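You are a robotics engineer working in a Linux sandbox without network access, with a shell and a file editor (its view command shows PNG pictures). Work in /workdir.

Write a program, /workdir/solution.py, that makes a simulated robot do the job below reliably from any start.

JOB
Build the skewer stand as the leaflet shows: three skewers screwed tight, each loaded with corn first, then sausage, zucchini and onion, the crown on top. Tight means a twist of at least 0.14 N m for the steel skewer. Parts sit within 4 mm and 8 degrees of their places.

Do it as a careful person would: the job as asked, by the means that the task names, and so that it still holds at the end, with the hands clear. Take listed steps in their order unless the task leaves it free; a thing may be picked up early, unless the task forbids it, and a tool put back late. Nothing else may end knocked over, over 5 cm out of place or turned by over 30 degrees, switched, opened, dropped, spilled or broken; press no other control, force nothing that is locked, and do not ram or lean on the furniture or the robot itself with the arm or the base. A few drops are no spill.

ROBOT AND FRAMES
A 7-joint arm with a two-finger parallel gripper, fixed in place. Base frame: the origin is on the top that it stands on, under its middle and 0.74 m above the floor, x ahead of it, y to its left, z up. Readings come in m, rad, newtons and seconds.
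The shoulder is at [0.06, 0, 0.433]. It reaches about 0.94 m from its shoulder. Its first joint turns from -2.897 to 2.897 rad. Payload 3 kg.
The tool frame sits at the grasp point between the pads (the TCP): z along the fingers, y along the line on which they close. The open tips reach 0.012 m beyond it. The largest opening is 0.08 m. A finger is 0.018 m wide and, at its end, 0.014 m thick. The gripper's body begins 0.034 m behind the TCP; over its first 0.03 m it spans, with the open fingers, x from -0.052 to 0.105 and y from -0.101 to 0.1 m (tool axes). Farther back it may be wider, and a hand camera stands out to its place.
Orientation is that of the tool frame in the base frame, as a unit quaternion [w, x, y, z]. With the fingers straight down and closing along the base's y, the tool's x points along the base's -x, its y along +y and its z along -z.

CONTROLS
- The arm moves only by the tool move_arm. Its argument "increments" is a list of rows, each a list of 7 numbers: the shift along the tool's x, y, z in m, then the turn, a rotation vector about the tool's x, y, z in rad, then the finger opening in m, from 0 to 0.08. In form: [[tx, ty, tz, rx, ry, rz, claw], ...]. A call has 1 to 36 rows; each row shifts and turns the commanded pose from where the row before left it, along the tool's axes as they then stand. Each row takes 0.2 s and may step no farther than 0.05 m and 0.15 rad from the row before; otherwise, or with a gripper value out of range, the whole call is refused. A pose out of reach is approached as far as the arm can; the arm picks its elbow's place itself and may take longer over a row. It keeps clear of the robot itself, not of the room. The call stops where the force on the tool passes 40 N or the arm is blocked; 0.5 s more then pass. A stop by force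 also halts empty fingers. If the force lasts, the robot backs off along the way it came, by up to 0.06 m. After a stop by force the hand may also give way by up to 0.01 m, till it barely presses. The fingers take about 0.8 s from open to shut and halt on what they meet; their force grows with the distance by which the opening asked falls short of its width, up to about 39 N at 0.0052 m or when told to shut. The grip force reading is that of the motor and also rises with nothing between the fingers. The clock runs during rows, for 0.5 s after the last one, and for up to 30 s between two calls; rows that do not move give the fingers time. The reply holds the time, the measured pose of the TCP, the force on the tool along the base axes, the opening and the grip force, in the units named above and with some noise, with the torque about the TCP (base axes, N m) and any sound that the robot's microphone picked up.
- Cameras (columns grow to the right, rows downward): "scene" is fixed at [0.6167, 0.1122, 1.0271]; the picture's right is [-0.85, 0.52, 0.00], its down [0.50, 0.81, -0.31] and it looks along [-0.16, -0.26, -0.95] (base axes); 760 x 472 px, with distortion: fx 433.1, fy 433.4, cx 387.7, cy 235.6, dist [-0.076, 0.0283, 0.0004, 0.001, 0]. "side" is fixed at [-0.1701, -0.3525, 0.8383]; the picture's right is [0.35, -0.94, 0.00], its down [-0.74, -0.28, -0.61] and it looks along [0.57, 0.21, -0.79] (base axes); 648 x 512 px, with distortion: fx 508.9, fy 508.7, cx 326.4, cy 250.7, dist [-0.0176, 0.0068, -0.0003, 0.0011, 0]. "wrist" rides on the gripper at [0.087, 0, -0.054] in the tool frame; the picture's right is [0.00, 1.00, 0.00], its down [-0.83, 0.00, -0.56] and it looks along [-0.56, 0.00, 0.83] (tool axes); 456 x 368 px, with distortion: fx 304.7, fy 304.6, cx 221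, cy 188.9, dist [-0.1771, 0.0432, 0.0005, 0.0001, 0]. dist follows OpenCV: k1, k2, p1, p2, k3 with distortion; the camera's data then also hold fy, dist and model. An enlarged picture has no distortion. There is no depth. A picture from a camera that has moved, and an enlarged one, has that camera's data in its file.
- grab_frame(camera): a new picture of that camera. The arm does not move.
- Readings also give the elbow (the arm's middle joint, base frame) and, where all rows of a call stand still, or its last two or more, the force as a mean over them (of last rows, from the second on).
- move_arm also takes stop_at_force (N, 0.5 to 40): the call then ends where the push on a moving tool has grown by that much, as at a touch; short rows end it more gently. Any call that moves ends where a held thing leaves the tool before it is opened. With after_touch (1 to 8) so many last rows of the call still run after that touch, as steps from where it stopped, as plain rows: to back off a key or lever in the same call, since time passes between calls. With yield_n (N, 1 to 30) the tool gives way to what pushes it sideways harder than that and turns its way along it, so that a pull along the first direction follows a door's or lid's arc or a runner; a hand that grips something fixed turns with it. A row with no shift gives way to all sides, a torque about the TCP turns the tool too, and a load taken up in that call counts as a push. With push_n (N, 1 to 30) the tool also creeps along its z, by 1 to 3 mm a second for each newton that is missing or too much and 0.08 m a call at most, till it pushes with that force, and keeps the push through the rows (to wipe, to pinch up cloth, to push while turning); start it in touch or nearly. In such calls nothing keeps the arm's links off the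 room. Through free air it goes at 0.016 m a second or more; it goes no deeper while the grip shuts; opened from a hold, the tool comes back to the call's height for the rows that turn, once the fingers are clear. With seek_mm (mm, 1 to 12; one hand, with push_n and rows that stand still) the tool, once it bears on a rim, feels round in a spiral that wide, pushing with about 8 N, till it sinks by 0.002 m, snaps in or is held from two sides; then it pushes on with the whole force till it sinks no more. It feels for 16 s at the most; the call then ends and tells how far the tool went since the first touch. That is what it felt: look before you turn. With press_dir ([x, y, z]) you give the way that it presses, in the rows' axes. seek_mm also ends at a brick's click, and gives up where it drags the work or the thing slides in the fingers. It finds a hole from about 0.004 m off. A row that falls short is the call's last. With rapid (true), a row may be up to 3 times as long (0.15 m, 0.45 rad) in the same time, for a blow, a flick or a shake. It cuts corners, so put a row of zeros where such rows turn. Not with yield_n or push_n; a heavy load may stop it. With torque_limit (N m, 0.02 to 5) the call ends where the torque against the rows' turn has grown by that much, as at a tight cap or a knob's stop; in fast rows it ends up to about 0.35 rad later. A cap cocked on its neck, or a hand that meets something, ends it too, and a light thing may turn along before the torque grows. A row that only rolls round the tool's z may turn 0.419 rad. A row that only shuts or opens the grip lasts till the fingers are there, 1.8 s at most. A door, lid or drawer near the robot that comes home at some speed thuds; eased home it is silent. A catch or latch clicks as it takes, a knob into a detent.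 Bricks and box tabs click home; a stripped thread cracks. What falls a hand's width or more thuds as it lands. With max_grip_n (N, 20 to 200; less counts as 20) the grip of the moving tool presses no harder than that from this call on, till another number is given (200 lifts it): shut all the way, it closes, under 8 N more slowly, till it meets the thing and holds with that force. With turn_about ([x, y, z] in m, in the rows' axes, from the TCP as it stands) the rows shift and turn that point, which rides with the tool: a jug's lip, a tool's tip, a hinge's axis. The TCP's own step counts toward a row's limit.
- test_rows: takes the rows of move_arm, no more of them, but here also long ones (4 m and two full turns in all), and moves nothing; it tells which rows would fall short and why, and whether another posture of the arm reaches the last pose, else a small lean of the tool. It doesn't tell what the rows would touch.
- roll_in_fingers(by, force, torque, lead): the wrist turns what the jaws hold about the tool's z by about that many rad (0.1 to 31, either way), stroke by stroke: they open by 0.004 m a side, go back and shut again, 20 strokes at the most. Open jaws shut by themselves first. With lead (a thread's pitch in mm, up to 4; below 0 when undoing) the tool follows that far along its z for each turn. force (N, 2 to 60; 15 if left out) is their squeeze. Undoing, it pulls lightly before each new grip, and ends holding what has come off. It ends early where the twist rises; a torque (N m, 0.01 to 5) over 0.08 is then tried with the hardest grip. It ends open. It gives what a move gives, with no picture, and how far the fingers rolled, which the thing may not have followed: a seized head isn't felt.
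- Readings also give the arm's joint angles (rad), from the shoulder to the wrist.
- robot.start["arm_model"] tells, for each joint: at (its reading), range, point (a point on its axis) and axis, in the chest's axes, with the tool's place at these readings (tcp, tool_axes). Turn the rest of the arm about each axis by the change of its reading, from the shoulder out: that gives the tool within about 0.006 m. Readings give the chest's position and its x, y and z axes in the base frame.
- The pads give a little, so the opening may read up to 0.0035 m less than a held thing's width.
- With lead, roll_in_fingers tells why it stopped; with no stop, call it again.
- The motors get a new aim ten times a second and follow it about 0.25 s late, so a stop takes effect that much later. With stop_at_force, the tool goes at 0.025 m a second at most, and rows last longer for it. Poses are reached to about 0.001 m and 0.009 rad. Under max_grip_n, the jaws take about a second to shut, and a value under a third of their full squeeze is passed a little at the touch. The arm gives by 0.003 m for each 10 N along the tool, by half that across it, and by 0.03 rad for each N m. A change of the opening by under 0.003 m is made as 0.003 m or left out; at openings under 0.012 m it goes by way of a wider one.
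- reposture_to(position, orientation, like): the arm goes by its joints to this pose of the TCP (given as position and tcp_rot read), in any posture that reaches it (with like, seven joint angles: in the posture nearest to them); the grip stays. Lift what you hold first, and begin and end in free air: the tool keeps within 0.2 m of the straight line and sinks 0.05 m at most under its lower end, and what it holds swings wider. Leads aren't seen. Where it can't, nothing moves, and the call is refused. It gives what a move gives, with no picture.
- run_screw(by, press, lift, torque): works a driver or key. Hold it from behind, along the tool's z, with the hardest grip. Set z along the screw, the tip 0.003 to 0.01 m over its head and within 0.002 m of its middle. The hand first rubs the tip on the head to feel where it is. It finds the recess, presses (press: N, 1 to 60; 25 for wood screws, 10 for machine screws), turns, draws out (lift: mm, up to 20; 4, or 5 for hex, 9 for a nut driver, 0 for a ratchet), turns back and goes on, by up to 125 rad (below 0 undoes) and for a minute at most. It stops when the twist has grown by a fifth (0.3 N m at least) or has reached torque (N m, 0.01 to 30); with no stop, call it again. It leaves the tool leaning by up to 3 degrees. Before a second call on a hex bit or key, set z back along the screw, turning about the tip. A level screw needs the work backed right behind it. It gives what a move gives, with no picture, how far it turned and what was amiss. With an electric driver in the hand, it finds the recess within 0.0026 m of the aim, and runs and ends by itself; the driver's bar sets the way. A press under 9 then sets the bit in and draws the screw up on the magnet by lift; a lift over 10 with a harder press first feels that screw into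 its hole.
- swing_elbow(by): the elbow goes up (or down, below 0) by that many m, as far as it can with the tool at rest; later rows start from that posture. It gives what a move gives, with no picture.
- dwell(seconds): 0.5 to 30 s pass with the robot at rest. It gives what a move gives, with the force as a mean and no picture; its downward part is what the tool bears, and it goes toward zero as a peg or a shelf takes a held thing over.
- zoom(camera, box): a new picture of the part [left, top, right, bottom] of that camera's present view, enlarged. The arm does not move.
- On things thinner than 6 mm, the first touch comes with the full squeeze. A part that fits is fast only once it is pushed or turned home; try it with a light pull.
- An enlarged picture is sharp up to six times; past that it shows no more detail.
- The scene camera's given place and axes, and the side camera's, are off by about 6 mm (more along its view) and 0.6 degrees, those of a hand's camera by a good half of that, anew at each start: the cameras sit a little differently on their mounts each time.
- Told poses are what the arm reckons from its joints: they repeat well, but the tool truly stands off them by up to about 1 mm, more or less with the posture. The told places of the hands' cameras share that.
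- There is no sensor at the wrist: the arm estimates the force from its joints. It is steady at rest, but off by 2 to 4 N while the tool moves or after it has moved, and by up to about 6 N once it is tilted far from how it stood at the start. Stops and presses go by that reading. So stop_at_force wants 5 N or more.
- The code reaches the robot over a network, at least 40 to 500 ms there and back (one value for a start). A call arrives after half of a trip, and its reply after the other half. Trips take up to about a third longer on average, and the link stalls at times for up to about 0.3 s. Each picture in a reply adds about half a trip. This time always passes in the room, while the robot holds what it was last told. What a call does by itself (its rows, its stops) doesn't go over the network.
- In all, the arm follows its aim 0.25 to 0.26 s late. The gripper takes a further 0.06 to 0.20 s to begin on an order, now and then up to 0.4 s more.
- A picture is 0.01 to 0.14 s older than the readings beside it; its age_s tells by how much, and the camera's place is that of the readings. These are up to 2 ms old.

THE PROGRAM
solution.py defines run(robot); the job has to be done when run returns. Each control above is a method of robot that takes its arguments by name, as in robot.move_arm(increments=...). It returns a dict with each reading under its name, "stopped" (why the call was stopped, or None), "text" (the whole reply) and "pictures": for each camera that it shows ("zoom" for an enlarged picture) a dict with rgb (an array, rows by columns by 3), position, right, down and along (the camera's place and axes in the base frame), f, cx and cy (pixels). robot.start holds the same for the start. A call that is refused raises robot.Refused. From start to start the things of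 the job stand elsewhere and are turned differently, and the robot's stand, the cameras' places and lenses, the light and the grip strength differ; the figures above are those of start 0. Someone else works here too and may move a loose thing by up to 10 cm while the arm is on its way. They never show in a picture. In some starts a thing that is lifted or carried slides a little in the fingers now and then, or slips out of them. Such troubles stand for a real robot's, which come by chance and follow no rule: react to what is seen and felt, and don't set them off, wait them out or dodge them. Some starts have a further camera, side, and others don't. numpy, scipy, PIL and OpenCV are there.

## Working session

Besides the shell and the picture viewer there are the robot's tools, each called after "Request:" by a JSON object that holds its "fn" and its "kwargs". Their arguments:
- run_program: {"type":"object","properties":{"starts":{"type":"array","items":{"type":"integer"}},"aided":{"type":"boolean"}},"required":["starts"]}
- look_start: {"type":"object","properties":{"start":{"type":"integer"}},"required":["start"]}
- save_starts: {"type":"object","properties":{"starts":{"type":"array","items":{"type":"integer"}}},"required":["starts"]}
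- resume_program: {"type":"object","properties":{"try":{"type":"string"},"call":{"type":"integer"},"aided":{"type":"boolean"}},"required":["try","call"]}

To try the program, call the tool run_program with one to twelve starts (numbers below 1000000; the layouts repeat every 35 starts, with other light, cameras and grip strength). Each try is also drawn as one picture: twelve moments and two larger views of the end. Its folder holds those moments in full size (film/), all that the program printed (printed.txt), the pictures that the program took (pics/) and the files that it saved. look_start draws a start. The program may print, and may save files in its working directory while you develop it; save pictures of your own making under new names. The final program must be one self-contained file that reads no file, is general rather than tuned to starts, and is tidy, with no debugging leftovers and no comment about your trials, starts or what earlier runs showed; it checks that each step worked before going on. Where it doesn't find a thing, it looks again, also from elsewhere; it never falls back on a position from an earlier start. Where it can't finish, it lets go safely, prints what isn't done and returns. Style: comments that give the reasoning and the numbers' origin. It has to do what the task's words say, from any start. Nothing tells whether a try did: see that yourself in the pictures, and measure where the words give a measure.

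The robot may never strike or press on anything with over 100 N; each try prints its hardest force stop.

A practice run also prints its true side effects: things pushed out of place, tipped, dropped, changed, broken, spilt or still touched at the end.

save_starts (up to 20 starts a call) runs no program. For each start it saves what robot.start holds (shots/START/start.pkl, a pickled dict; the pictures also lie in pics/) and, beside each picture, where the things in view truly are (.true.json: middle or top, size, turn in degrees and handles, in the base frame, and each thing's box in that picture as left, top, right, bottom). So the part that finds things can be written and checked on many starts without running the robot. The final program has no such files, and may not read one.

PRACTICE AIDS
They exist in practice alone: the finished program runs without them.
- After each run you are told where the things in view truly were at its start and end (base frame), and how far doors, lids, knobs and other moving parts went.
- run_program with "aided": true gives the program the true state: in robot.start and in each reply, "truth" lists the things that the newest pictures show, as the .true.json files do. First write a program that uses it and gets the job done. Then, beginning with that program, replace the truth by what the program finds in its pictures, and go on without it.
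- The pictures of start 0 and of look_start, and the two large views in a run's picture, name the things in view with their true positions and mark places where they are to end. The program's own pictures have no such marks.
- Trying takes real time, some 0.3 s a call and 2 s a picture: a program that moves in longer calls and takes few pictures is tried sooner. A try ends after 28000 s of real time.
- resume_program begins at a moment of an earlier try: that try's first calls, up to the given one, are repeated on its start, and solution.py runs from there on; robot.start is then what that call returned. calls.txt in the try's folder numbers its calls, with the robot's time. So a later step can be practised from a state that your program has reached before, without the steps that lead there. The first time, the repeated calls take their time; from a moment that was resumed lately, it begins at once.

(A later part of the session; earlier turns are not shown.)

```bash
cd /workdir; cat src/f_world.py src/g_arm.py
```

```text
# ---------------------------------------------------------------------------- clearance

SHOULDER = np.array([0.06, 0.0, 0.433])  # from the robot's description
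# Twist is the hand's heading less that of the arm; at 0 the camera is on the robot's side.
# The last joint allows -119 to 209 degrees, of which 14 at each end are kept in reserve.
TWIST_MIDDLE, TWIST_PLAY = np.radians(45), np.radians(150)
PLATE = np.array([[-0.19, -0.13, 0.06], [0.157, 0.217, 0.102]])  # the robot's foot plate
THIRDS = np.array([pose(turn=k * TURN / 3 * UP) for k in range(3)])
AMPLE = 0.03  # any wider gap is as good as this one


class Box:
    """A block in some frame's axes, with its edges rounded by a radius."""

    def __init__(self, low, high, frame=np.eye(4), rounding=0.0):
        self.pose, self.rounding = frame @ pose(np.add(low, high) / 2), rounding
        self.half = (np.subtract(high, low) / 2 - rounding).clip(0)
        self.corners = place(self.pose, np.unique(self.half * list(product((-1, 1), repeat=3)), axis=0))

    def distance_within(self, points):
        """Distance of points given in the block's own axes; below 0 inside."""
        beyond = abs(points) - self.half
        return np.linalg.norm(beyond.clip(0), axis=-1) + beyond.max(-1).clip(max=0) - self.rounding

    def distance(self, points):
        return self.distance_within(place(inverse(self.pose), points))

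    def rim(self, step):
        """Points round the edge of the top."""
        corners = self.corners[[1, 5, 7, 3, 1]]
        return np.vstack([line(start, end, step) for start, end in zip(corners, corners[1:])])


def hand_boxes(opening):
    """The hand and wrist in tool axes."""
    boxes = [
        Box((-0.022, -0.102, -0.10), (0.022, 0.102, -0.034), rounding=0.008),  # body
        Box((-0.053, -0.015, -0.083), (-0.02, 0.015, -0.045), rounding=0.003),  # cable socket
        Box((0.02, -0.005, -0.098), (0.085, 0.005, -0.071)),  # camera stalk
        Box((-0.013,) * 3, (0.013,) * 3, pose((0.094, 0, -0.068), (0, -0.597, 0))),  # camera
        Box((-0.044, -0.044, -0.156), (0.044, 0.044, -0.104), rounding=0.026),  # last link
        Box((-0.03, -0.094, -0.145), (0.03, 0, -0.10), rounding=0.02),  # its grip
        Box((-0.007, 0.03, -0.128), (0.007, 0.098, -0.09), rounding=0.007),  # the cable
        Box((-0.046, -0.046, -0.30), (0.046, 0.046, -0.11), rounding=0.046),  # its motor
    ]
    for side in (pose(), pose(turn=np.pi * UP)):
        boxes.append(Box((-0.009, opening / 2, -0.012), (0.009, opening / 2 + 0.014, 0.012), side))
        boxes.append(Box((-0.011, opening / 2, -0.037), (0.011, opening / 2 + 0.027, -0.012), side))
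    return boxes


def drums(kind):
    """A part as upright cylinders: the middle of each one's underside, its radius and its height."""
    if kind in FOODS:
        return [(np.zeros(3), *FOODS[kind][:2])]
    if kind == "skewer":
        return [(np.zeros(3), FOOT_RADIUS, FOOT_HEIGHT), (np.zeros(3), ROD_RADIUS, SKEWER_LENGTH)]
    if kind == "pan":
        return ([(np.zeros(3), PAN_RADIUS, PAN_HEIGHT)]
                + [((HANDLE_END - 0.01, side * (HANDLE_SIDE - 0.01), 0), 0.011, PAN_HEIGHT) for side in (-1, 1)]
                + [(stud, ROD_RADIUS, STUD_TOP) for stud in -circle(STUD_CIRCLE, 0, 3)])
    return ([(np.zeros(3), KNOB_RADIUS, KNOB_TOP)]
            + [(ring, RING_RADIUS, RING_HEIGHT) for ring in circle(STUD_CIRCLE, 0, 3)]
            + [(arm, 0.007, 2 * RING_HEIGHT) for arm in circle(STUD_CIRCLE / 2, 0, 3)])


def part_boxes(kind, frame):
    return [Box((-radius, -radius, 0), (radius, radius, height), frame @ pose(middle), min(radius, height) / 2.5)
            for middle, radius, height in drums(kind)]


@cache
def part_points(kind):
    """Points on a part's surface, 0.012 apart at most, so that no finger fits between."""
    return np.vstack([circle(radius, z, 3 + int(radius / 0.002), middle)
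                      for middle, radius, height in drums(kind) for z in line([0], [height], 0.012)[:, 0]])


def hide_part(view, kind, frame):
    for middle, radius, height in drums(kind):
        view.hide(place(frame, np.vstack([circle(radius + 0.002, z, 12, middle) for z in (-0.001, height + 0.002)])))


class Posture:
    """The arm's posture for each of some tool poses, with the elbow up or swung to the left.

    The lengths are those of the arm's model: 0.327 from shoulder to elbow, 0.393 on to the
    wrist, 0.088 across to the last joint and 0.207 along that to the TCP. The forearm's own
    axis runs 0.212 rad steeper than the line from elbow to wrist.
    """
    UPPER, FORE, STRETCHED = 0.3266, 0.3928, 0.7194

    def __init__(self, tools, swing=0.0):
        axis = tools[:, :3, 2]
        behind = tools[:, :3, 3] - 0.207 * axis
        hinge = left = unit(np.cross(UP, behind - SHOULDER))
        for _ in range(4):
            aside = unit(np.cross(hinge, axis))
            wrist = behind + 0.088 * aside
            span = np.linalg.norm(wrist - SHOULDER, axis=1, keepdims=True)
            out, left = (wrist - SHOULDER) / span, unit(np.cross(UP, wrist - SHOULDER))
            above = np.cos(swing) * np.cross(out, left) + np.sin(swing) * left
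            left = np.cross(above, out)
            bend = np.arccos(((span ** 2 + self.FORE ** 2 - self.UPPER ** 2) / (2 * span * self.FORE)).clip(-1, 1))
            forearm = np.cos(bend + 0.212) * out - np.sin(bend + 0.212) * above
            # Where forearm and tool are nearly in line, the elbow gives way instead of the hinge.
            across = np.cross(forearm, axis)
            hinge = unit(across * np.sign(dot(across, left)) + 0.25 * left)
        elbow = wrist - self.FORE * (np.cos(bend) * out - np.sin(bend) * above)
        self.wrist, self.span = wrist, span[:, 0]
        self.wrist_bend = np.arctan2(dot(np.cross(forearm, axis), hinge), dot(forearm, axis))[:, 0]
        self.twist = np.arctan2(-dot(tools[:, :3, 0], hinge), dot(tools[:, :3, 0], aside))[:, 0]
        balls = [(wrist - back * forearm + side * hinge, 0.05)  # the forearm bulges to the left
                 for back in (0, 0.08, 0.16) for side in (0, 0.04, 0.08)]
        # Rather than bend the wrist backward, the arm may roll its forearm round the tool's axis.
        for roll in np.outer((-1.9, -1.3, -0.65, 0.65, 1.3, 1.9), ramp(self.wrist_bend, 0.15, -0.2)):
            bulge = behind + Rotation.from_rotvec(roll[:, None] * axis).apply(wrist + 0.08 * hinge - behind)
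            balls.append((bulge, 0.05))
        balls += [(wrist - back * forearm, 0.065) for back in (0.24, 0.32)]
        balls += [(elbow + side * left, 0.07) for side in (-0.05, 0.05)]
        self.balls = np.stack([centre for centre, _ in balls], 1)
        self.radii = np.array([radius for _, radius in balls])

    def possible(self):
        """Whether the joints allow each pose: their ranges in the model, less a margin."""
        return ((self.span > 0.222) & (self.span < self.STRETCHED - 0.003) & (self.wrist_bend > -0.45)
                & (abs(wrap(self.twist - TWIST_MIDDLE)) < TWIST_PLAY))


class Room:
    """What stands fast: blocks, and points on the thin things that could poke the hand's flat sides."""

    def __init__(self, corner, leaflet, board):
        self.corner, self.frames = corner, (leaflet, board)
        slope = pose((LEAFLET_FOOT, 0, 0), (0, -LEAFLET_LEAN, 0))
        length = LEAFLET_TOP / np.cos(LEAFLET_LEAN)
        self.card = Box((-0.006, LEAFLET_FROM, 0), (0, LEAFLET_TO, length), leaflet @ slope)
        self.prop = Box((-0.13, LEAFLET_FROM + OVERHANG, 0), (0, LEAFLET_TO - OVERHANG, length), leaflet @ slope)
        self.board, self.plate = Box(*BOARD, board), Box(*PLATE)
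        self.fixtures = [
            Box((-1, -1, -1), (2, 0, 2), corner),  # side wall
            Box((-1, -1, -1), (-0.005, 2, 2), corner),  # back wall
            Box((-1, 0.3, 0.23), (0.03, 2, 2), corner),  # its window frame
            self.card, self.prop,
            Box((-0.13, WORK_WIDTH, 0), (0, 2, length), corner @ slope),  # the other leaflet
            Box((0, WORK_WIDTH, 0), (0.52, 2, 0.13), corner),  # the jars
        ]
        self.robot = [self.plate, Box((-0.085, -0.085, -0.43), (0.085, 0.085, 0.1), pose(SHOULDER), 0.085)]
        inward = line([0], [OVERHANG], 0.01)[:, 0]
        ends = product([-0.002], [*LEAFLET_FROM + inward, *LEAFLET_TO - inward], line([0], [length], 0.01)[:, 0])
        self.points = np.vstack([place(leaflet @ slope, list(ends))]
                                + [self.plate.rim(0.012) - drop * UP for drop in (0, 0.04)])

    def distance(self, points, blocks=None):
        return np.min([block.distance(points) for block in blocks or self.fixtures + self.robot], 0)

    def headroom(self, points):
        """How far points are above the table or the cutting board."""
        return np.minimum(points[..., 2], self.board.distance(points))

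    def past_board(self, points):
        """How far points lie beyond the board's edge, seen from above; below 0 on the board."""
        return (abs(place(inverse(self.board.pose), points)) - self.board.half)[..., :2].max(-1)

    def flat(self, frame):
        """A part's pose, laid flat on the board or, at least half a foot's radius from it, on the table."""
        height = BOARD_HEIGHT * (self.past_board(frame[:3, 3]) < FOOT_RADIUS / 2)
        return pose((*frame[:2, 3], height), heading(frame[:3, 0]) * UP)

    def rests(self, kind, frame):
        """How a part seen about here may lie, the likeliest first: flat, or propped on the board's edge."""
        spot, found = frame[:3, 3] * [1, 1, 0], [self.flat(frame)]
        local, half, beyond = place(inverse(self.board.pose), spot) * [1, 1, 0], self.board.half, self.past_board(spot)
        if kind in FOODS and FOOT_RADIUS / 2 < beyond < FOODS[kind].radius + 0.015:
            radius, height = FOODS[kind][:2]
            outward = self.board.pose[:3, :3] @ unit((local - local.clip(0.01 - half, half - 0.01)) * [1, 1, 0])
            # Propped up, its top face lies about 0.007 farther out than its underside.
            lean = np.arctan(BOARD_HEIGHT / (radius + np.clip(beyond - 0.007, 0, radius)))
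            propped = pose(spot + np.sin(lean) * (radius * UP - height * outward), lean * np.cross(UP, outward))
            found.insert(0 if beyond < radius + 0.003 else 1, propped)
        return found

    def in_line(self, eye, point):
        """Whether neither the leaflet nor the plate lies between an eye and a point."""
        return self.distance(line(eye, point, 0.005), [self.card, self.prop, self.plate]).min() > 0

    def on_table(self, point, margin=0.0):
        x, y, _ = place(inverse(self.corner), point)
        return margin < x < TABLE_DEPTH - margin and margin < y < WORK_WIDTH - margin

    def shows(self, eye, point, margin=0.01):
        """Whether something that an eye seems to see at a point can be a thing on the table."""
        return self.on_table(point, margin) and self.in_line(eye, point)

    def above_table(self, tools, boxes):
        """For each tool pose, whether the boxes stay clear of the table and of the board with its rim."""
        gap = least_over_corners(self.headroom, tools, boxes).clip(max=0.002)
        return narrowed(gap, self.board.rim(0.004), tools, boxes) > 0.0015

    def clearance(self, tools, boxes, points):
        """For each tool pose, the least gap from arm and boxes to the room or these points."""
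        gap = least_over_corners(self.distance, tools, boxes).clip(max=AMPLE)
        points = np.vstack([points, self.points])
        tall = cKDTree(points[points[:, 2] > PLATE[1, 2] + 0.001])
        for swing in (-0.15, 0.3):  # on the way down the elbow drifts, mostly to the left
            arm = Posture(tools, swing)
            to_arm = np.minimum(self.distance(arm.balls, self.fixtures), tall.query(arm.balls)[0]) - arm.radii
            gap = np.minimum(gap, to_arm.min(1))
        return narrowed(gap, points, tools, boxes)


def least_over_corners(distance, tools, boxes):
    """For each tool pose, the least of a distance over the rounded corners of these boxes."""
    corners = np.vstack([box.corners for box in boxes])
    rounding = np.concatenate([np.full(len(box.corners), box.rounding) for box in boxes])
    return (distance(corners @ tools[:, :3, :3].transpose(0, 2, 1) + tools[:, None, :3, 3]) - rounding).min(1)


def narrowed(gap, points, tools, boxes):
    """Each tool pose's gap, or the distance from its boxes to these points if that is less."""
    gap, tree = gap.copy(), cKDTree(points)
    for box in boxes:
        # Only points that could narrow the gap count, and none where the hand is deep in something.
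        frames = tools @ box.pose
        reach = (np.linalg.norm(box.half) + box.rounding + gap.clip(0)) * (gap > -0.01)
        near = tree.query_ball_point(frames[:, :3, 3], reach, return_sorted=False)
        owner = np.repeat(np.arange(len(tools)), [len(some) for some in near])
        offset = points[np.fromiter(chain(*near), int)] - frames[owner, :3, 3]
        np.minimum.at(gap, owner, box.distance_within(np.einsum("ni,nij->nj", offset, frames[owner, :3, :3])))
    return gap


# ---------------------------------------------------------------------------- the arm

FINGERS_DOWN = pose(turn=np.diag([-1.0, 1.0, -1.0]))
TOUCH = 6.0  # N; the force reading wanders by up to 4 N in motion


def bearing(point):
    return heading(point - SHOULDER)


def hand_pose(position, twist, pitch=0.0):
    """Fingers down; with a pitch above 0 the hand leans away from its camera."""
    position = np.asarray(position, float)
    return pose(position, (bearing(position) + twist) * UP) @ FINGERS_DOWN @ pose(turn=(0, pitch, 0))


def polar(tool):
    """A tool pose as bearing, radius, height, twist and lean (two numbers)."""
    position, turn = tool[:3, 3], (tool @ FINGERS_DOWN)[:3, :3]
    _, _, z, w = Rotation.from_matrix(turn).as_quat()
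    yaw = 2 * np.arctan2(z, w)
    lean = rotation_vector(pose(turn=-yaw * UP)[:3, :3] @ turn)
    twist = wrap(yaw - bearing(position) - TWIST_MIDDLE) + TWIST_MIDDLE
    return np.array([bearing(position), apart(position, SHOULDER), position[2], twist, *lean[:2]])


def from_polar(numbers):
    angle, radius, height, twist, *lean = numbers
    position = SHOULDER * [1, 1, 0] + radius * level(angle) + height * UP
    return pose(position, (angle + twist) * UP) @ pose(turn=(*lean, 0)) @ FINGERS_DOWN


def arc(start, end):
    """Poses from one to another, round the shoulder and within the last joint's range."""
    a, b = polar(start), polar(end)
    change = b - a
    length = np.linalg.norm([change[0] * max(a[1], b[1]), change[1], change[2]])
    angle = abs(change[0] + change[3]) + np.linalg.norm(change[4:])
    count = int(np.ceil(max(length / 0.045, angle / 0.135, 1e-9)))
    return [from_polar(a + change * k / count) for k in range(1, count + 1)]


def straight(start, end):
    shift, turn = end[:3, 3] - start[:3, 3], rotation_vector(end @ inverse(start))
    count = int(np.ceil(max(np.linalg.norm(shift) / 0.049, np.linalg.norm(turn) / 0.148, 1e-9)))
    return [pose(start[:3, 3] + shift * k / count, pose(turn=turn * k / count)[:3, :3] @ start[:3, :3])
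            for k in range(1, count + 1)]


class Arm:
    """Moves are worked out from the measured pose, so that errors do not add up."""

    def __init__(self, robot):
        self.robot, self.reading = robot, robot.start
        self.opening = min(robot.start["opening"], 0.08)

    @property
    def tool(self):
        w, x, y, z = self.reading["tcp_rot"]
        return pose(self.reading["position"], Rotation.from_quat([x, y, z, w]).as_matrix())

    def rows(self, poses, start=None, openings=None):
        """The robot rounds each row to four decimals, so each row makes up for those before it."""
        reached, rows = self.tool if start is None else start, []
        for goal, opening in zip(poses, openings or repeat(self.opening)):
            step = inverse(reached) @ goal
            row = np.r_[step[:3, 3], rotation_vector(step), opening].round(4)
            reached = reached @ pose(row[:3], row[3:6])
            rows.append(row.tolist())
        return rows

    def send(self, rows, **options):
        """Run rows; returns whether they ran to their end."""
        for first in range(0, len(rows), 36):
            self.reading = self.robot.move_arm(increments=rows[first:first + 36], **options)
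            if self.reading["stopped"]:
                return False
        return True

    def still(self, count):
        return [[0.0] * 6 + [float(self.opening)]] * count

    def follow(self, poses, rest=0, **options):
        """Go through these poses in steps that a row allows, then stand for some rows."""
        steps = [step for a, b in zip([self.tool, *poses], poses) for step in straight(a, b)]
        return self.send(self.rows(steps) + self.still(rest), **options)

    def steer(self, point, target, steps):
        """Sink by 0.001 at a time, bringing a point of the tool over a target.

        The joints stick and slip by about 0.001 of the tool's way, so corrections at rest
        only hunt to and fro. In steady small steps the arm follows to 0.0002.
        """
        for count in range(steps):
            off = (target - place(self.tool, point)) * [1, 1, 0]
            if count and np.linalg.norm(off) < 0.0003:
                break
            self.follow([shifted(self.tool, (0.7 if count else 1) * off - 0.001 * UP)])

    def sink(self, depth, gently=0.0):
        """Go straight down till something is touched; over the first part in steps of 0.001."""
        stops = [*np.arange(0.001, min(gently, depth), 0.001), depth]
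        return self.follow([shifted(self.tool, -stop * UP) for stop in stops], stop_at_force=TOUCH)

    def grip(self, opening, **options):
        self.opening = opening
        self.send(self.still(1), **options)

    def reaches(self, poses):
        """Ask the robot whether it can follow these poses."""
        picks = np.unique(np.linspace(0, len(poses) - 1, 36).astype(int))
        reply = self.robot.test_rows(increments=self.rows([poses[k] for k in picks]))
        return "every row is in reach" in reply["text"]

    @property
    def winding(self):
        """How far the upper arm's two turning joints have run against each other."""
        return abs(self.reading["joint angles"][2])

    def lift_elbow(self):
        """The arm picks its elbow's place itself, but the plans reckon with an elbow that is up.

        Once the upper arm is wound by nearly a quarter turn, lifting would wind it further.
        """
        out = unit(Posture(self.tool[None]).wrist[0] - SHOULDER)
        left, elbow = unit(np.cross(UP, out)), self.reading["elbow"] - SHOULDER
        if abs(np.arctan2(elbow @ left, elbow @ np.cross(out, left))) > 0.2 and self.winding < 1.4:
            self.reading = self.robot.swing_elbow(by=0.1)

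    def swing_to(self, goal):
        """Go by the joints into the posture with the elbow straight above the forearm.

        On long sweeps by rows the elbow drifts aside, towards the post of the robot's stand.
        """
        x, y, z, w = map(float, Rotation.from_matrix(goal[:3, :3]).as_quat())
        angle, radius, _, twist, _, _ = map(float, polar(goal))
        lean = 3 * (radius - 0.52)  # the upper arm's, by the arm's model
        self.reading = self.robot.reposture_to(
            position=[float(value) for value in goal[:3, 3]], orientation=[w, x, y, z],
            like=[angle, lean, 0.0, 2.3, 0.0, 1.2, -twist])
        self.send(self.still(1))
```

```bash
cd /workdir; cat src/h_plan.py
```

```text
# ---------------------------------------------------------------------------- planning

SEATED, THREAD_START = 0.014, 0.017  # underside of a skewer that is screwed home, or only set on
TIPS = SEATED + SKEWER_LENGTH
NEEDED = {"skewer": 3, **{kind: 3 for kind in FOODS}, "crown": 1}
LEVELS = dict(zip(NEEDED, np.cumsum([SEATED, FOOT_HEIGHT, *(food.height for food in FOODS.values())])))
HOVER = 0.21  # with the TCP this high, the fingers pass 0.028 over the tips
NEAR = 0.045  # the last look is taken this far before a grip
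ABOVE = 0.008  # a held part is lined up this far over what it goes on
RELEASE = 0.012  # the fingers open this much wider than a part to let it go
ENOUGH, LEAST = 0.012, 0.002  # a gap that covers all errors of the plan, and the least that is tried
REGRIP = 0.008  # what it costs, weighed as lost gap, to set a part down and take it anew
# Height of the TCP over a part's underside, and the width held there. The fingertips stay
# 0.004 over the table; a skewer's tip stays 0.015 short of the hand's body.
GRIPS = {"skewer": (0.136, 2 * ROD_RADIUS), "crown": (0.025, 2 * KNOB_RADIUS),
         **{kind: (0.016, 2 * food.radius) for kind, food in FOODS.items()}}
YAWS = np.array([pose(turn=angle * UP) for angle in np.radians(np.arange(0, 360, 7.5))])
SURE = 0.6  # belief in a part: one close look at a real one gives about this, a false one far less
# A plan's path runs from its goal back up; its work is the turn or the pull that is made there.
Plan = namedtuple("Plan", "merit gap path opening work", defaults=[None])
Route = namedtuple("Route", "gap path")


class Part:
    """A part and its pose: in the base frame, or in tool axes while it is held."""

    def __init__(self, kind, frame, belief=1.0):
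        self.kind, self.pose, self.belief = kind, frame, belief
        self.seen_from = np.inf  # the distance of the look that gave the pose
        self.misses = 0  # how often the hand has come for it in vain

    @property
    def spot(self):
        return self.pose[:3, 3]


def grip_at(height, pitch):
    """The hand on a part's axis, in that part's axes."""
    return pose(height * UP) @ FINGERS_DOWN @ pose(turn=(0, pitch, 0))


def backed(tools, directions, distance):
    result = np.array(tools)
    result[..., :3, 3] += directions * distance
    return result


def ways_out(tools, aside=None):
    """Paths from these poses up to HOVER: along the fingers, straight up, outward, or aside."""
    along, up = -tools[:, :3, 2], np.broadcast_to(UP, (len(tools), 3))
    outward = unit(UP + unit((tools[:, :3, 3] - SHOULDER) * [1, 1, 0]))
    ways = [(along, along), (along, up), (up, up), (along, outward)]
    if aside is not None:
        ways.append((unit(aside + 0.5 * up), unit(aside + 3 * up)))
    paths = []
    for first, then in ways:
        near = backed(tools, first, NEAR)
        top = backed(near, then, (HOVER - near[:, 2, 3:]).clip(0) / then[:, 2:])
        stops = [tools + (near - tools) * share for share in (0, 0.5, 1)]
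        paths.append(np.stack(stops + [near + (top - near) * share for share in (0.25, 0.5, 0.75, 1)], 1))
    return np.concatenate(paths)


def descents(tools, drop):
    """Upright paths of this length that end in these poses."""
    return np.stack([backed(tools, UP, rise) for rise in np.linspace(0, drop, 2 + int(drop / 0.03))], 1)


def turn_between(tools, other):
    return Rotation.from_matrix(tools[:, :3, :3] @ other[:3, :3].T).magnitude()


def best_first(plans):
    return sorted((plan for plan in plans if plan.gap > LEAST), key=lambda plan: -plan.merit)


class Layout:
    """What is known to be where, and the ways for the hand between it."""

    def __init__(self, room, pan=None, loose=()):
        self.room, self.pan, self.loose = room, pan, list(loose)
        self.order = (0, 1, 2)  # the studs in the order of work, in thirds of a turn from the handle's opposite
        self.stacks = [[], [], []]  # the kinds on each stud, from the bottom up; the crown counts to the last
        self.bumps = []  # tool poses at which the arm met something that no plan foresaw

    def stud(self, index, height=0.0):
        return self.pan @ pose(STUD_CIRCLE * level(np.pi + self.order[index] * TURN / 3) + height * UP)

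    def home(self, kind, index):
        """Where a part belongs on the stand."""
        return self.pan @ pose(LEVELS[kind] * UP, np.pi * UP) if kind == "crown" else self.stud(index, LEVELS[kind])

    def built(self, without=None):
        """The parts on the stand, but for those on the stud of that number."""
        return [Part(kind, self.home(kind, index))
                for index, stack in enumerate(self.stacks) if index != without for kind in stack]

    def missing(self, kind):
        return NEEDED[kind] - sum(stack.count(kind) for stack in self.stacks)

    def likely(self):
        """The loose parts that are sure, and as many doubtful ones as are still missing."""
        parts = []
        for kind in NEEDED:
            missing = self.missing(kind)
            known = sorted((part for part in self.loose if part.kind == kind), key=lambda part: -part.belief)
            parts += [part for rank, part in enumerate(known) if rank < missing or missing and part.belief >= SURE]
        return parts

    def points(self, without=None):
        """Points on everything but one loose part, or but what is on the stud of that number."""
        parts = self.likely()
        if isinstance(without, Part):  # whatever else is thought to be in its very place is a mistake
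            parts = [part for part in parts if apart(part.spot, without.spot) > 0.02]
        parts += [] if self.pan is None else [Part("pan", self.pan), *self.built(without)]
        return np.vstack([np.zeros((0, 3))] + [place(part.pose, part_points(part.kind)) for part in parts])

    def gaps(self, paths, opening, held=None, without=None, joints=True):
        """The least gap along each path; -1 where the table or, if asked, the joints forbid it."""
        hand, count = hand_boxes(opening), paths.shape[1]
        free = self.room.above_table(paths[:, 0], hand)
        if joints:
            free &= Posture(paths.reshape(-1, 4, 4)).possible().reshape(-1, count).all(1)
        gaps, points = np.where(free, AMPLE, -1.0), self.points(without)
        boxes = hand + (part_boxes(held.kind, held.pose) if held else [])
        for tools in (paths[:, :1], paths[:, 1:]):  # most paths fail at their goal already
            live = gaps > 0
            if tools[live].size:
                least = self.room.clearance(tools[live].reshape(-1, 4, 4), boxes, points).reshape(live.sum(), -1).min(1)
                gaps[live] = np.minimum(gaps[live], least)
        return gaps

    def merits(self, paths, gaps):
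        """How good paths are. A gap counts in full up to ENOUGH; all else is weighed as lost gap."""
        arm, ends = Posture(paths[:, 0]), paths[:, 0]
        merit = np.minimum(gaps, ENOUGH) + 0.1 * gaps
        merit -= 0.003 * ramp(abs(wrap(arm.twist - TWIST_MIDDLE)), TWIST_PLAY - 0.5, TWIST_PLAY)
        merit -= 0.006 * (ramp(arm.span, 0.69, arm.STRETCHED) + ramp(arm.span, 0.26, 0.22))
        # A folded arm, or a wrist that is nearly straight, makes the elbow swing far aside.
        merit -= 0.003 * ramp(arm.span, 0.34, 0.22) + 0.003 * ramp(arm.wrist_bend, 0.6, 0.0)
        for bump in self.bumps:
            merit -= 0.01 * ramp(apart(ends[:, :3, 3], bump[:3, 3]), 0.1, 0.05) * ramp(turn_between(ends, bump), 0.8, 0)
        return merit

    def ranked(self, paths, opening, cost, like, **options):
        """The best plans for these paths. Between equals, little turning from like wins."""
        gaps = self.gaps(paths, opening, **options)
        merit = self.merits(paths, gaps) - cost - 0.0003 * turn_between(paths[:, 0], like)
        return [Plan(merit[k], gaps[k], paths[k], opening) for k in np.argsort(-merit)[:6]]

    def plan_take(self, part, like, puts=None):
        """Ways to grip a part, best first; puts gives the ways to put on a part that is held so.

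        The hand leans only as far as it must: for reach, or to clear a wall or the robot.
        A slice at the very end of the reach is taken a little high and short of its middle.
        """
        height, width = GRIPS[part.kind]
        opening, found = min(width + 0.018, 0.08), []
        # On the skewers the fingers must stand between the crown's arms: the camera is over one, or opposite.
        turns, yaws = (YAWS[:9:8], THIRDS) if part.kind == "crown" else (YAWS[:1], YAWS)
        for lean in (0, 0.15, 0.3, 0.45, 0.6, 0.75):
            if any(plan.merit > ENOUGH + 0.001 - 0.008 * lean for plan in found):
                break
            spots = [(0, 0)] + ([(0, 0.004), (0.004, 0.004)] if part.kind in FOODS else [])
            for turn, pitch, (short, high) in product(turns, {lean, -min(lean, 0.45)}, spots):
                rise = 0 if part.kind == "skewer" else max(high, 0.006 * np.sin(lean))
                grip = turn @ pose((short, 0, 0)) @ grip_at(height + rise, pitch)
                cost = 0.008 * lean + 0.5 * (short + high)
                if puts:
                    later = [plan.merit for plan in puts(Part(part.kind, inverse(grip)))]
                    cost += np.clip(ENOUGH - max(later, default=-1), 0, REGRIP)
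                found += self.ranked(ways_out(part.pose @ yaws @ grip), opening, cost, like, without=part)
        return best_first(found)

    def plan_pick_up(self, part, like):
        """Ways to grip a fallen part, best first; their work is its pose in the hand for setting down.

        Low over the table the hand can lean by 0.45 towards its camera and by 0.7 away. What
        is left of a slice's tilt then, up to 0.75, is less than the 0.88 at which it would fall
        back on its rim. A skewer is held higher up, where the hand can lean all the way, yet
        as near to its heavy foot as may be.
        """
        opening, found = GRIPS[part.kind][1] + 0.024, []
        hand, rod = hand_boxes(opening), line((0, 0, 0), SKEWER_LENGTH * UP, 0.004)
        heights = [top_of(part.kind) / 2] if part.kind in FOODS else (0.05, 0.075, 0.1, 0.13)
        for height, pitch in product(heights, np.linspace(-1.8, 1.8, 25)):
            grip = later = grip_at(height, pitch)
            if part.kind in FOODS:
                later = grip_at(0.02, np.clip(pitch, -0.45, 0.7))
            elif narrowed(np.ones(1), rod, grip[None], hand) < 0.006 or not self.room.above_table(grip[None], hand):
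                continue
            grips = part.pose @ YAWS @ grip
            grips = grips[grips[:, 2, 2] < -0.7]
            for rise in (0.002, 0.005, 0.0075, 0.01) if len(grips) else ():
                cost = 0.008 * tilt(inverse(later) @ grip) + 0.002 * abs(pitch) + 0.3 * rise + 0.05 * height
                plans = self.ranked(ways_out(backed(grips, UP, rise)), opening, cost, like, without=part)
                found += [plan._replace(work=inverse(later)) for plan in plans]
        return best_first(found)

    def best_pull(self, part, like):
        """Of the shifts along the table that a slice can be given, the one that makes it easiest to grip."""
        def ease(shift):
            moved, trial = Part(part.kind, shifted(part.pose, shift)), copy(self)
            trial.loose = [moved if other is part else other for other in self.loose]
            plans = trial.plan_take(moved, like)
            return max([plan.merit for plan in plans], default=-1) - 0.03 * np.linalg.norm(shift)

        others, pulls = cKDTree(self.points(part)), []
        for length, angle in product((0.03, 0.06, 0.09), bearing(part.spot) + np.radians(np.arange(90, 271, 22.5))):
            rims = np.vstack([circle(FOODS[part.kind].radius, 0.005, 16, part.spot + share * length * level(angle))
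                              for share in (0.4, 0.7, 1)])
            level_way = np.ptp(self.room.headroom(rims)) < 0.001
            if level_way and min(others.query(rims)[0].min(), self.room.distance(rims).min()) > 0.008:
                pulls.append(length * level(angle))
        gains = np.array([ease(pull) for pull in pulls]) - ease(np.zeros(3))
        return next((pulls[k] for k in np.argsort(-gains) if gains[k] > 0.003 and self.plan_drag(part, pulls[k], like)), None)

    def plan_drag(self, part, pull, like):
        """Ways to pull a slice out of a nook with the corner of one fingertip in its hole, best first.

        The other finger leads, so the hand's wide body stays 0.04 farther out than for a grip.
        Rolled by 0.1 the corner dips by over 0.001, and the leading finger clears the board.
        """
        found, yaws = [], np.concatenate([YAWS @ pose(turn=k * TURN / len(YAWS) / 3 * UP) for k in range(3)])
        for side, roll, pitch in product((-1, 1), (0.1, 0.2), (-0.3, -0.2, -0.14, 0.14, 0.2, 0.3)):
            hand = pose(turn=(0, pitch, 0)) @ pose((-np.copysign(0.009, pitch), side * 0.04, 0.012)) @ FINGERS_DOWN
            strokes = np.stack([
                shifted(part.pose, share * pull) @ yaws
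                @ pose((top_of(part.kind) - 0.001) * UP, (-side * np.interp(share, (0, 1 / 3), (roll, 0.1)), 0, 0)) @ hand
                for share in np.linspace(0, 1, 7)], 1)
            strokes = strokes[side * strokes[:, -1, :3, 1] @ unit(pull) > 0.5]
            after = np.concatenate([strokes, descents(strokes[:, -1], 0.1)], 1)
            gaps = self.gaps(after.reshape(-1, 1, 4, 4), 0.08, without=part).reshape(len(after), -1).min(1)
            for k in [k for k in np.argsort(-gaps)[:12] if gaps[k] > LEAST]:
                cost = 0.008 * (roll + abs(abs(pitch) - 0.2)) + max(ENOUGH - gaps[k], 0)
                found += [plan._replace(work=inverse(strokes[k, 0]) @ strokes[k]) for plan in self.ranked(
                    ways_out(strokes[k, :1], unit(pull)), 0.08, cost, like, without=part)]
        return best_first(found)

    def adapted(self, plan, planned, part):
        """A plan to take a part, moved to the part's newest pose; None if it is no longer good there."""
        middle = GRIPS[part.kind][0] * UP
        turn = rotation_vector(part.pose @ inverse(planned))
        if part.kind != "crown":
            turn = np.cross(planned[:3, 2], part.pose[:3, 2])
        change = pose(place(part.pose, middle), turn) @ pose(-place(planned, middle))
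        path = change @ plan.path
        gap = self.gaps(path[None], plan.opening, without=part)[0]
        good = gap > max(LEAST, min(plan.gap, ENOUGH) - 0.004) and np.linalg.norm(turn) < 0.1
        return plan._replace(gap=gap, path=path) if good and apart(part.spot, planned[:3, 3]) < 0.02 else None

    def plan_put(self, held, goal, entry, like, **options):
        """Ways to lower a held part straight down to a goal, from just over the height entry."""
        tools = goal @ (THIRDS if held.kind == "crown" else YAWS) @ inverse(held.pose)
        paths = descents(tools, entry + ABOVE - goal[2, 3])
        # With the camera over the stand, the stacks would hide the pan's outline.
        inward = unit((self.pan - goal)[:3, 3] * [1, 1, 0]) * (held.kind != "crown")
        cost = 0.002 * (tools[:, :3, 0] @ inward).clip(0)
        return best_first(self.ranked(paths, GRIPS[held.kind][1] + RELEASE, cost, like, **options))

    def plan_load(self, held, index, like):
        """Ways to thread a slice on a skewer, till the tip is 0.01 short of the hand's body.

        The crown is brought right down, unless the hand has to lean too far for that.
        """
        if held.kind == "crown":
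            home = self.home("crown", index)
            return self.plan_put(held, home, TIPS, like) or self.plan_put(held, shifted(home, 0.015 * UP), TIPS, like)
        depth = 0.024 + inverse(held.pose)[2, 3]
        return self.plan_put(held, self.stud(index, TIPS - depth), TIPS, like, without=index)

    def plan_turn(self, index, grip, drop, opening, sweeps):
        """Ways to come down by drop to a grip (in a stud's axes) and turn clockwise about the stud.

        Of the sweeps given (as steps of YAWS), a longer one wins if there is room for it.
        """
        paths = descents(self.stud(index) @ YAWS[::-1] @ grip, drop)
        gaps = self.gaps(paths, opening, without=index)
        ease = self.merits(paths, gaps)
        found = []
        for sweep in sweeps:
            least_gap, least_ease = (np.min([np.roll(values, -k) for k in range(sweep + 1)], 0)
                                     for values in (gaps, ease))
            first, angle = least_ease.argmax(), sweep * TURN / len(YAWS)
            found.append(Plan(least_ease[first] + 0.003 * np.log(angle), least_gap[first], paths[first], opening, angle))
        return found

    def plan_strokes(self, index, held=None):
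        """Ways to spin a skewer down by its rod, best first: one that is held, or that is on its stud."""
        if held and tilt(held.pose) < np.pi - 0.65:
            return []  # the fingers would hide its foot from the camera
        height = GRIPS["skewer"][0]
        grips = [inverse(held.pose)] if held else [grip_at(height, pitch) for pitch in (0, 0.3, 0.45, 0.6)]
        drop = STUD_TOP + ABOVE - THREAD_START if held else HOVER - height - THREAD_START
        return best_first([one for grip in grips for one in self.plan_turn(
            index, pose(THREAD_START * UP) @ grip, drop, 0.02, range(8, 37, 4))])

    def plan_tighten(self, index):
        """Ways to grip a skewer's foot with the fingertips and turn it by 45 degrees, best first.

        The hand leans by 37 degrees, so that the rod passes 0.007 in front of its body, and
        rolls by 7 degrees, so that it passes 0.003 beside the camera's stalk. The deeper the
        pads reach down the foot, the better they hold; the tips stay 0.004 over the pan's floor.
        Rolled to the first side they hold a little better, and half the sweep is a last resort.
        """
        found = []
        for (side, side_cost), (sweep, sweep_cost) in product(((1, 0), (-1, 0.003)), ((6, 0), (3, ENOUGH))):
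            rod = unit(np.array([0.75, 0.15 * side, -1]))
            turn = Rotation.align_vectors([UP, (1, 0, 0)], [rod, (1, 0, 0)], weights=[np.inf, 1])[0].as_matrix()
            plan, = self.plan_turn(index, pose((-0.004, 0, 0.031), turn), HOVER - 0.025, 0.04, [sweep])
            found.append(plan._replace(merit=plan.merit - side_cost - sweep_cost))
        return best_first(found)

    def best_order(self, pan):
        """The merit of the hardest foot to tighten, and the order of the bare studs that makes it best.

        The skewers before stand in the way, and so may the loose ones; those nearest go on first.
        """
        done, parts = NEEDED["skewer"] - self.missing("skewer"), self.likely()
        skewers = sorted((part for part in parts if part.kind == "skewer"),
                         key=lambda part: apart(part.spot, pan[:3, 3]))

        def merit(order, index):
            trial = Layout(self.room, pan, [part for part in parts if part not in skewers[:index + 1 - done]])
            trial.order, trial.stacks = order, [["skewer"]] * index
            return max((plan.merit for plan in trial.plan_tighten(index)), default=-1)

        return max(((min(merit(order, index) for index in range(done, 3)), order)
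                    for order in permutations(range(3)) if order[:done] == self.order[:done]),
                   key=lambda entry: entry[0])

    def plan_draw(self, like):
        """Ways to draw the pan 0.03 away from the leaflet by a bare stud; none unless that helps with the feet."""
        now, others = self.best_order(self.pan)[0], Layout(self.room, None, self.loose)
        grips = np.concatenate([self.stud(index, STUD_TOP) @ YAWS @ FINGERS_DOWN for index in range(3)])
        paths = descents(grips, HOVER - STUD_TOP)
        for pull in 0.03 * level(heading(self.room.corner[:3, 0]) + np.radians([0, 45, -45])):
            if now > ENOUGH - 0.004:
                break
            outline = place(shifted(self.pan, pull), part_points("pan"))
            room = min(cKDTree(others.points()).query(outline)[0].min(), self.room.past_board(outline).min())
            if room > 0.005 and self.best_order(shifted(self.pan, pull))[0] > now + 0.003:
                free = others.gaps(backed(paths, pull, 1), 0.02) > ENOUGH
                plans = others.ranked(paths[free], 0.02, 0, like) if free.any() else []
                return best_first([plan._replace(work=pull) for plan in plans])
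        return []

    def route(self, start, goal, opening, held=None):
        """Poses from one place over the table to another: the lowest arc with room to spare."""
        hang = max(0.012, GRIPS[held.kind][0]) if held else 0.012
        ends = self.gaps(np.array([[start], [goal]]), opening, held, joints=False)
        best_gap, best = -np.inf, None
        for height, (inner, outer), (most_twist, most_lean) in product(
                (TIPS + hang + 0.025, 0.29, 0.35, 0.43), ((0, 1), (0.36, 0.6), (0.38, 0.42)),
                ((np.pi, np.pi), (TWIST_PLAY - 0.2, 0))):
            low = (-np.pi, inner, height, TWIST_MIDDLE - most_twist, -most_lean, -most_lean)
            high = (np.pi, outer, 1, TWIST_MIDDLE + most_twist, most_lean, most_lean)
            vias = [from_polar(polar(end).clip(low, high)) for end in (start, goal)]
            legs = arc(start, vias[0]), arc(*vias) + arc(vias[1], goal)
            # Wherever the hand is, it must get away: the first leg need only get no nearer to anything.
            first, rest = (self.gaps(np.array(leg)[:, None], opening, held, joints=leg is legs[1]).min() for leg in legs)
            gap, path = min(rest, first + max(0, 2 * LEAST - ends[0])), legs[0] + legs[1]
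            if gap > best_gap + 0.001:
                best_gap, best = gap, path
            if gap >= max(min(0.025, *(ends - 0.001)), 2 * LEAST):
                break
        return Route(best_gap, best)

    def vantage(self, point, used):
        """A pose from which the camera sees a place well, away from the eyes used before."""
        tools = np.array([
            hand_pose(SHOULDER * [1, 1, 0] + radius * level(bearing(point) + aside) + height * UP, twist, pitch)
            for aside, radius, height, twist, pitch in product(
                (-0.3, 0, 0.3), (0.33, 0.42, 0.51, 0.6), (0.24, 0.31), TURN / 4 * np.arange(-1, 3), (0, 0.3, 0.55))])
        # The camera's place and axis in the tool frame, from the robot's description.
        eyes, axes = tools[:, :3] @ (0.087, 0, -0.054, 1), tools[:, :3, :3] @ (-0.56, 0, 0.83)
        sight = unit(point - eyes)
        cost = np.linalg.norm(point - eyes, axis=1) + 0.8 * (1 - dot(sight, axes)[:, 0]) + 0.6 * (1 + sight[:, 2])
        cost += sum(0.2 * ramp(np.linalg.norm(eyes - eye, axis=1), 0.15, 0.0) for eye in used)
        gaps = self.gaps(tools[:, None], 0.08)
        return next((tools[k] for k in np.argsort(cost) if gaps[k] > 0.025 and self.room.in_line(eyes[k], point)), None)

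    def free_places(self, kind, near):
        """Level places with room for a part and the fingers, nearest first. Steel shows only on wood."""
        places = plan_grid(SHOULDER, 0.6, 0.03, 0.0).reshape(-1, 3)
        places = places[ramp(apart(places, SHOULDER), 0.36, 0.56) % 1 > 0]
        places = places[[self.room.on_table(one, 0.1) for one in places]]
        beyond = self.room.past_board(places)
        places[beyond < 0, 2] = BOARD_HEIGHT
        room = np.minimum(cKDTree(self.points()[:, :2]).query(places[:, :2])[0], self.room.distance(places) - 0.06)
        room = np.minimum(room, (abs(beyond) if kind in FOODS else beyond) + 0.01)
        room = np.minimum(room, apart(places, self.pan[:3, 3]) - 2 * PAN_RADIUS)  # the hand's room for the feet
        return places[np.argsort(0.05 * apart(places, near) - np.minimum(room, 0.08))]
```

```bash
cd /workdir; cat src/i_scout.py
```

```text
# ---------------------------------------------------------------------------- finding things


# How far the hand camera may sit from its told place, by the robot's description.
SEAT_DOUBT = np.array([0.003, 0.003, 0.007, 0.006, 0.006, 0.006])


class Setback(Exception):
    """A step went wrong in a way that another try may mend."""


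class Scout:
    """Finds the room, the pan and the parts, and keeps track of them."""

    def __init__(self, robot):
        self.robot, self.arm, self.camera = robot, Arm(robot), Camera(robot.start)
        self.layout, self.held, self.surveyed = None, None, False
        self.way_out = []  # poses from the present work up to where the hand may travel
        self.mirages = []  # places where the fingers found nothing of a part that seemed to lie there

    def look(self):
        picture = self.robot.grab_frame(camera="wrist")["pictures"]["wrist"]
        return View(picture, self.camera, self.arm.reading["opening"])

    def move(self, poses, **options):
        if not self.arm.follow(list(poses), **options):
            if self.layout:
                self.layout.bumps.append(self.arm.tool)
            raise Setback(self.arm.reading["stopped"])

    def travel(self, goal):
        route = self.layout.route(self.arm.tool, goal, self.arm.reading["opening"], self.held)
        if route.gap < LEAST:
            raise Setback("there is no clear way")
        self.move(route.path, rest=2)
        self.arm.lift_elbow()

    def withdraw(self):
        """Go up by the way that was planned, from its nearest pose on."""
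        way, self.way_out = list(self.way_out), []
        if way:
            nearest = np.argmin([np.linalg.norm(tool[:3, 3] - self.arm.tool[:3, 3]) for tool in way])
            self.move(way[min(nearest + 1, len(way) - 1):])

    def unwind(self):
        """Turn a wound upper arm back, high up and with the hand empty.

        Where the robot finds no way to, it does farther out, where that arm stands upright.
        """
        angle, _, _, twist, _, _ = polar(self.arm.tool)
        for radius in (0.4, 0.53):
            goal = from_polar([angle, radius, 0.36, np.clip(twist, -0.5, 1.0), 0, 0])
            if self.arm.winding > 1.0 and not self.held and self.layout.gaps(goal[None, None], 0.08)[0] > ENOUGH:
                self.travel(goal)
                with suppress(self.robot.Refused):
                    self.arm.swing_to(goal)

    def survey(self):
        """Look all round from high up, where nothing stands, then closer where needed."""
        self.camera = Camera(self.robot.start)
        angle, _, _, twist, _, _ = polar(self.arm.tool)
        self.move(arc(self.arm.tool, from_polar([angle, 0.36, 0.42, twist, 0, 0])))
        views = []
        for angle in np.linspace(1, -1, 7) * np.copysign(TURN / 4, angle):
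            self.arm.swing_to(hand_pose(SHOULDER * [1, 1, 0] + 0.35 * level(angle) + 0.48 * UP, 0, 0.33))
            views.append(self.look())
        self.camera.wood = wood_colour(views)
        self.layout = Layout(find_room(views))
        self.find_pan(views)
        around = self.circle_pan(HOVER)
        self.fit_pan(around, SEAT_DOUBT)
        views += around
        self.layout.room = find_room(views)
        for view in views:
            self.notice(view)
        self.search(NEEDED)
        self.fit_pan(around + self.circle_pan(0.1), SEAT_DOUBT)
        self.camera.doubt, self.surveyed = 0.002, True

    def looks_at(self, points):
        """A view of each of these places that can be seen, and each from somewhere else."""
        eyes = []
        for point in points:
            tool = self.layout.vantage(point, eyes)
            self.unwind()
            if tool is not None and self.layout.route(self.arm.tool, tool, 0.08, self.held).gap > LEAST:
                self.travel(tool)
                view = self.look()
                eyes.append(view.eye)
                yield view

    def looks_round(self, first=()):
        """Views of some places and then of the whole table, twice over. Each covers about 0.4 by 0.5."""
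        room = self.layout.room
        grid = place(room.corner, list(product((0.15, 0.4, 0.65), (0.15, 0.45, 0.72), [0.0])))
        start = first[0] if first else room.corner[:3, 3]
        return self.looks_at([*first, *sorted(grid[room.distance(grid) > 0], key=partial(apart, start))] * 2)

    def find_pan(self, views):
        room = self.layout.room
        for batch in chain([views], ([view] for view in self.looks_round())):
            found = [one for view in batch for one in spot(view, "pan", *view.footprint(), least=0.4)
                     if room.shows(view.eye, one.pose[:3, 3], 0.05)]
            if found:
                self.layout.pan = max(found, key=lambda one: one.score).pose
                return
        raise Setback("the pan is nowhere to be seen")

    def circle_pan(self, height, count=4, hidden=True):
        """Views of the pan from up to four sides; the arm cannot hold the hand upright nearer than 0.33."""
        middle = self.layout.pan[:3, 3]
        middle = middle + max(0, 0.33 - apart(middle, SHOULDER)) * level(bearing(middle))
        twists = sorted((-1.0, 0.3, 1.6, 2.9), key=lambda twist: abs(twist - polar(self.arm.tool)[3]))[:count]
        views = []
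        for twist in sorted(twists, reverse=bool(polar(self.arm.tool)[3] > np.mean(twists))):
            top = max(height, HOVER)
            path = descents(hand_pose(middle + height * UP, twist)[None], top - height)
            if self.layout.gaps(path, 0.08, self.held)[0] > ENOUGH:
                self.travel(path[0, -1])
                self.way_out = path[0]
                self.move(path[0, :1], rest=2)
                views.append(self.hide_known(self.look()) if hidden else self.look())
                self.withdraw()
        return views

    def fit_pan(self, views, seat_doubt=np.zeros(6)):
        """Measure the pan in several views. The camera's true seat is the one with which they agree."""
        if not views:
            raise Setback("the hand cannot get over the pan")
        pan = self.layout.pan
        for doubt, reach, share in ((0.004, 0.015, 1), (0.0013, 0.003, 0.6)):
            pan, support, _ = fit(pan_shape, pan, views, (doubt, doubt, 0, 0, 0, 10 * doubt), reach, share * seat_doubt)
        if support < 0.65:
            raise Setback("the pan is not where it was")
        self.layout.pan = pan

    def follow_pan(self, moved=False):
        """The pan is loose: measure it anew after work on it, and search for it if it has gone."""
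        height = HOVER + (GRIPS[self.held.kind][0] if self.held else 0)
        if not moved:
            views = self.circle_pan(height, 2)
            with suppress(Setback):
                return self.fit_pan(views)
        self.find_pan([self.look()])
        return self.fit_pan(self.circle_pan(height))

    def watch_pan(self, view):
        """The hand must not go down beside a stand that someone has moved."""
        middle = self.layout.pan[:3, 3]
        if any(apart(one.pose[:3, 3], middle) > 0.015 for one in spot(view, "pan", middle, 0.22, least=0.5)[:1]):
            raise Setback("the pan is not where it was")

    def hide_known(self, view, also=()):
        """Leave what stands on the pan, what the hand holds and some other parts out of a view."""
        held = [Part(self.held.kind, view.tool @ self.held.pose)] if self.held else []
        for part in [*self.layout.built(), *held, *also]:
            hide_part(view, part.kind, part.pose)
        return view

    def plain_sight(self, view, part):
        """Whether a view must show a part, if that is where it is thought to be."""
        top = place(part.pose, top_of(part.kind) * UP)
        return (view.tones(circle(0.028, 0, 12, top)).seen.all() and unit(view.eye - top) @ part.pose[:3, 2] > 0.75
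                and self.layout.room.in_line(view.eye, top))

    def plausible(self, view, kind, top):
        """Whether a loose part can be where a view shows the like of its top."""
        room = self.layout.room
        if kind == "skewer":  # the crown's rings and the board's corners look like a foot
            if (any(apart(top, crown.spot) < STUD_CIRCLE + 0.008 for crown in self.sure_of("crown"))
                    or room.board.distance(top * [1, 1, 0]) < 0.005):
                return False
        return room.shows(view.eye, top) and apart(top, self.layout.pan[:3, 3]) > PAN_RADIUS

    def notice(self, view):
        """Bring the list of loose parts up to date with a view; a near one counts more than a far one."""
        layout = self.layout
        self.hide_known(view)
        # The corn's pale core looks like a zucchini, so corn goes first where two kinds are seen in one place.
        found = sorted(((one.score + (kind == "corn"), kind, one) for kind in NEEDED
                        for one in spot(view, kind, *view.footprint())), key=lambda entry: -entry[0])
        confirmed = []
        for _, kind, one in found:
            top = place(one.pose, top_of(kind) * UP)
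            if not self.plausible(view, kind, top) or any(apart(top, other.spot) < 0.02 for other in confirmed):
                continue
            there = [old for old in layout.loose if apart(old.spot, top) < 0.02]
            if kind == "zucchini" and any(old.kind == "corn" for old in there):
                confirmed += [old for old in there if old.kind == "corn"]
                continue
            part = next((old for old in there if old.kind == kind), None)
            if part is None:
                part = Part(kind, one.pose, 0.0)
                layout.loose.append(part)
            distance = np.linalg.norm(view.eye - top)
            if distance < part.seen_from or (distance < 0.4 and apart(part.spot, top) > 0.008):
                part.pose, part.seen_from = layout.room.rests(kind, one.pose)[0], distance
            gain = 1.5 * (one.score - 0.3) * ramp(distance, 1.1, 0.4)
            for other in {part, *there}:
                other.belief = min(1.0, other.belief + (gain if other is part else -gain))
            confirmed.append(part)
        for part in layout.loose:
            if part not in confirmed and self.plain_sight(view, part):
                part.belief -= 0.6 * ramp(np.linalg.norm(view.eye - part.spot), 0.7, 0.35)
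        layout.loose = [part for part in layout.loose if part.belief > 0]

    def sure_of(self, kind):
        return [part for part in self.layout.loose if part.kind == kind and part.belief >= SURE and part.misses < 2]

    def search(self, wanted, first=()):
        """Look round till so many loose parts of each kind are known; returns whether they are."""
        def complete():
            return all(len(self.sure_of(kind)) >= count for kind, count in wanted.items())

        doubtful = [part.spot for part in self.layout.likely() if part.kind in wanted and part.belief < SURE]
        for view in [] if complete() else self.looks_round([*first, *doubtful]):
            self.notice(view)
            if complete():
                break
        return complete()

    def suspects(self, kind, first):
        """Places where views of the whole table show what may be a part that has fallen over."""
        tried = list(self.mirages)
        for view in self.looks_round(first):
            for middle in spot_askew(self.hide_known(view, self.sure_of(kind)), kind):
                if self.layout.room.shows(view.eye, middle) and all(apart(middle, other) > 0.03 for other in tried):
                    tried.append(middle)
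                    yield middle

    def examine(self, kind, middle):
        """The part of this kind that three views show about here, however it lies; None if there is none."""
        others = [part for part in self.layout.loose if part.belief >= SURE and apart(part.spot, middle) > 0.03]
        views = [self.hide_known(view, others) for view in self.looks_at([middle] * 3)]
        if len(views) > 1:
            found = fit_askew(kind, middle, views)
            # Real ones match by 0.85 or more. Bright edges can match a skewer's thin rod by 0.75.
            if found.support > (0.7 if kind in FOODS else 0.8) and found.count > 35:
                return Part(kind, found.pose)
        return None

    def locate(self, part, views):
        """Measure a part's pose exactly; returns whether the last view bears it out."""
        lean, yaw = 0.08 * (part.kind in FOODS), 0.05 * (part.kind == "crown")
        rise = 0.002 * (part.kind in FOODS)
        top = pose(place(part.pose, top_of(part.kind) * UP), part.pose[:3, :3])
        guesses = self.layout.room.rests(part.kind, top) + [part.pose]
        found = max((fit(SHAPES[part.kind], guess, views, (0.003, 0.003, rise, lean, lean, yaw), 0.01)
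                     for guess in guesses), key=lambda one: one.support)
        if tilt(found.pose) < 0.07:
            flat = self.layout.room.flat(found.pose)
            found = fit(SHAPES[part.kind], flat, views, (0.0015, 0.0015, 0, 0, 0, yaw / 4), 0.003)
        last = fit(SHAPES[part.kind], found.pose, views[-1:], np.zeros(6), 0.0)
        if last.support < 0.33 or last.count < 24:
            return False
        part.pose, part.seen_from = found.pose, 0.0
        return True

    def in_place(self, part):
        """Whether a part on the stand is seen within 0.004 of its place, from here or from another side."""
        def seen(view):
            found = fit(SHAPES[part.kind], part.pose, [view], (0.0006, 0.0006, 0.004, 0.02, 0.02, 0), 0.004)
            return found.support > 0.6 and found.count >= 24 and abs(found.pose - part.pose)[2, 3] < 0.004
        return seen(self.look()) or any(map(seen, self.circle_pan(HOVER + 0.03, hidden=False)))

    def locate_pan(self, view):
        """Measure the pan anew in a view taken from where the hand is about to work."""
        self.hide_known(view)
        found = likelier(*(fit(pan_shape, self.layout.pan, [view], (doubt, doubt, 0, 0, 0, turn), 3 * doubt)
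                           for doubt, turn in ((0.001, 0.005), (0.003, 0.03))))
        if found.count >= 40 and found.support < 0.6:
            raise Setback("the pan is not where it was")
        if found.count >= 40:
            self.layout.pan = found.pose
```

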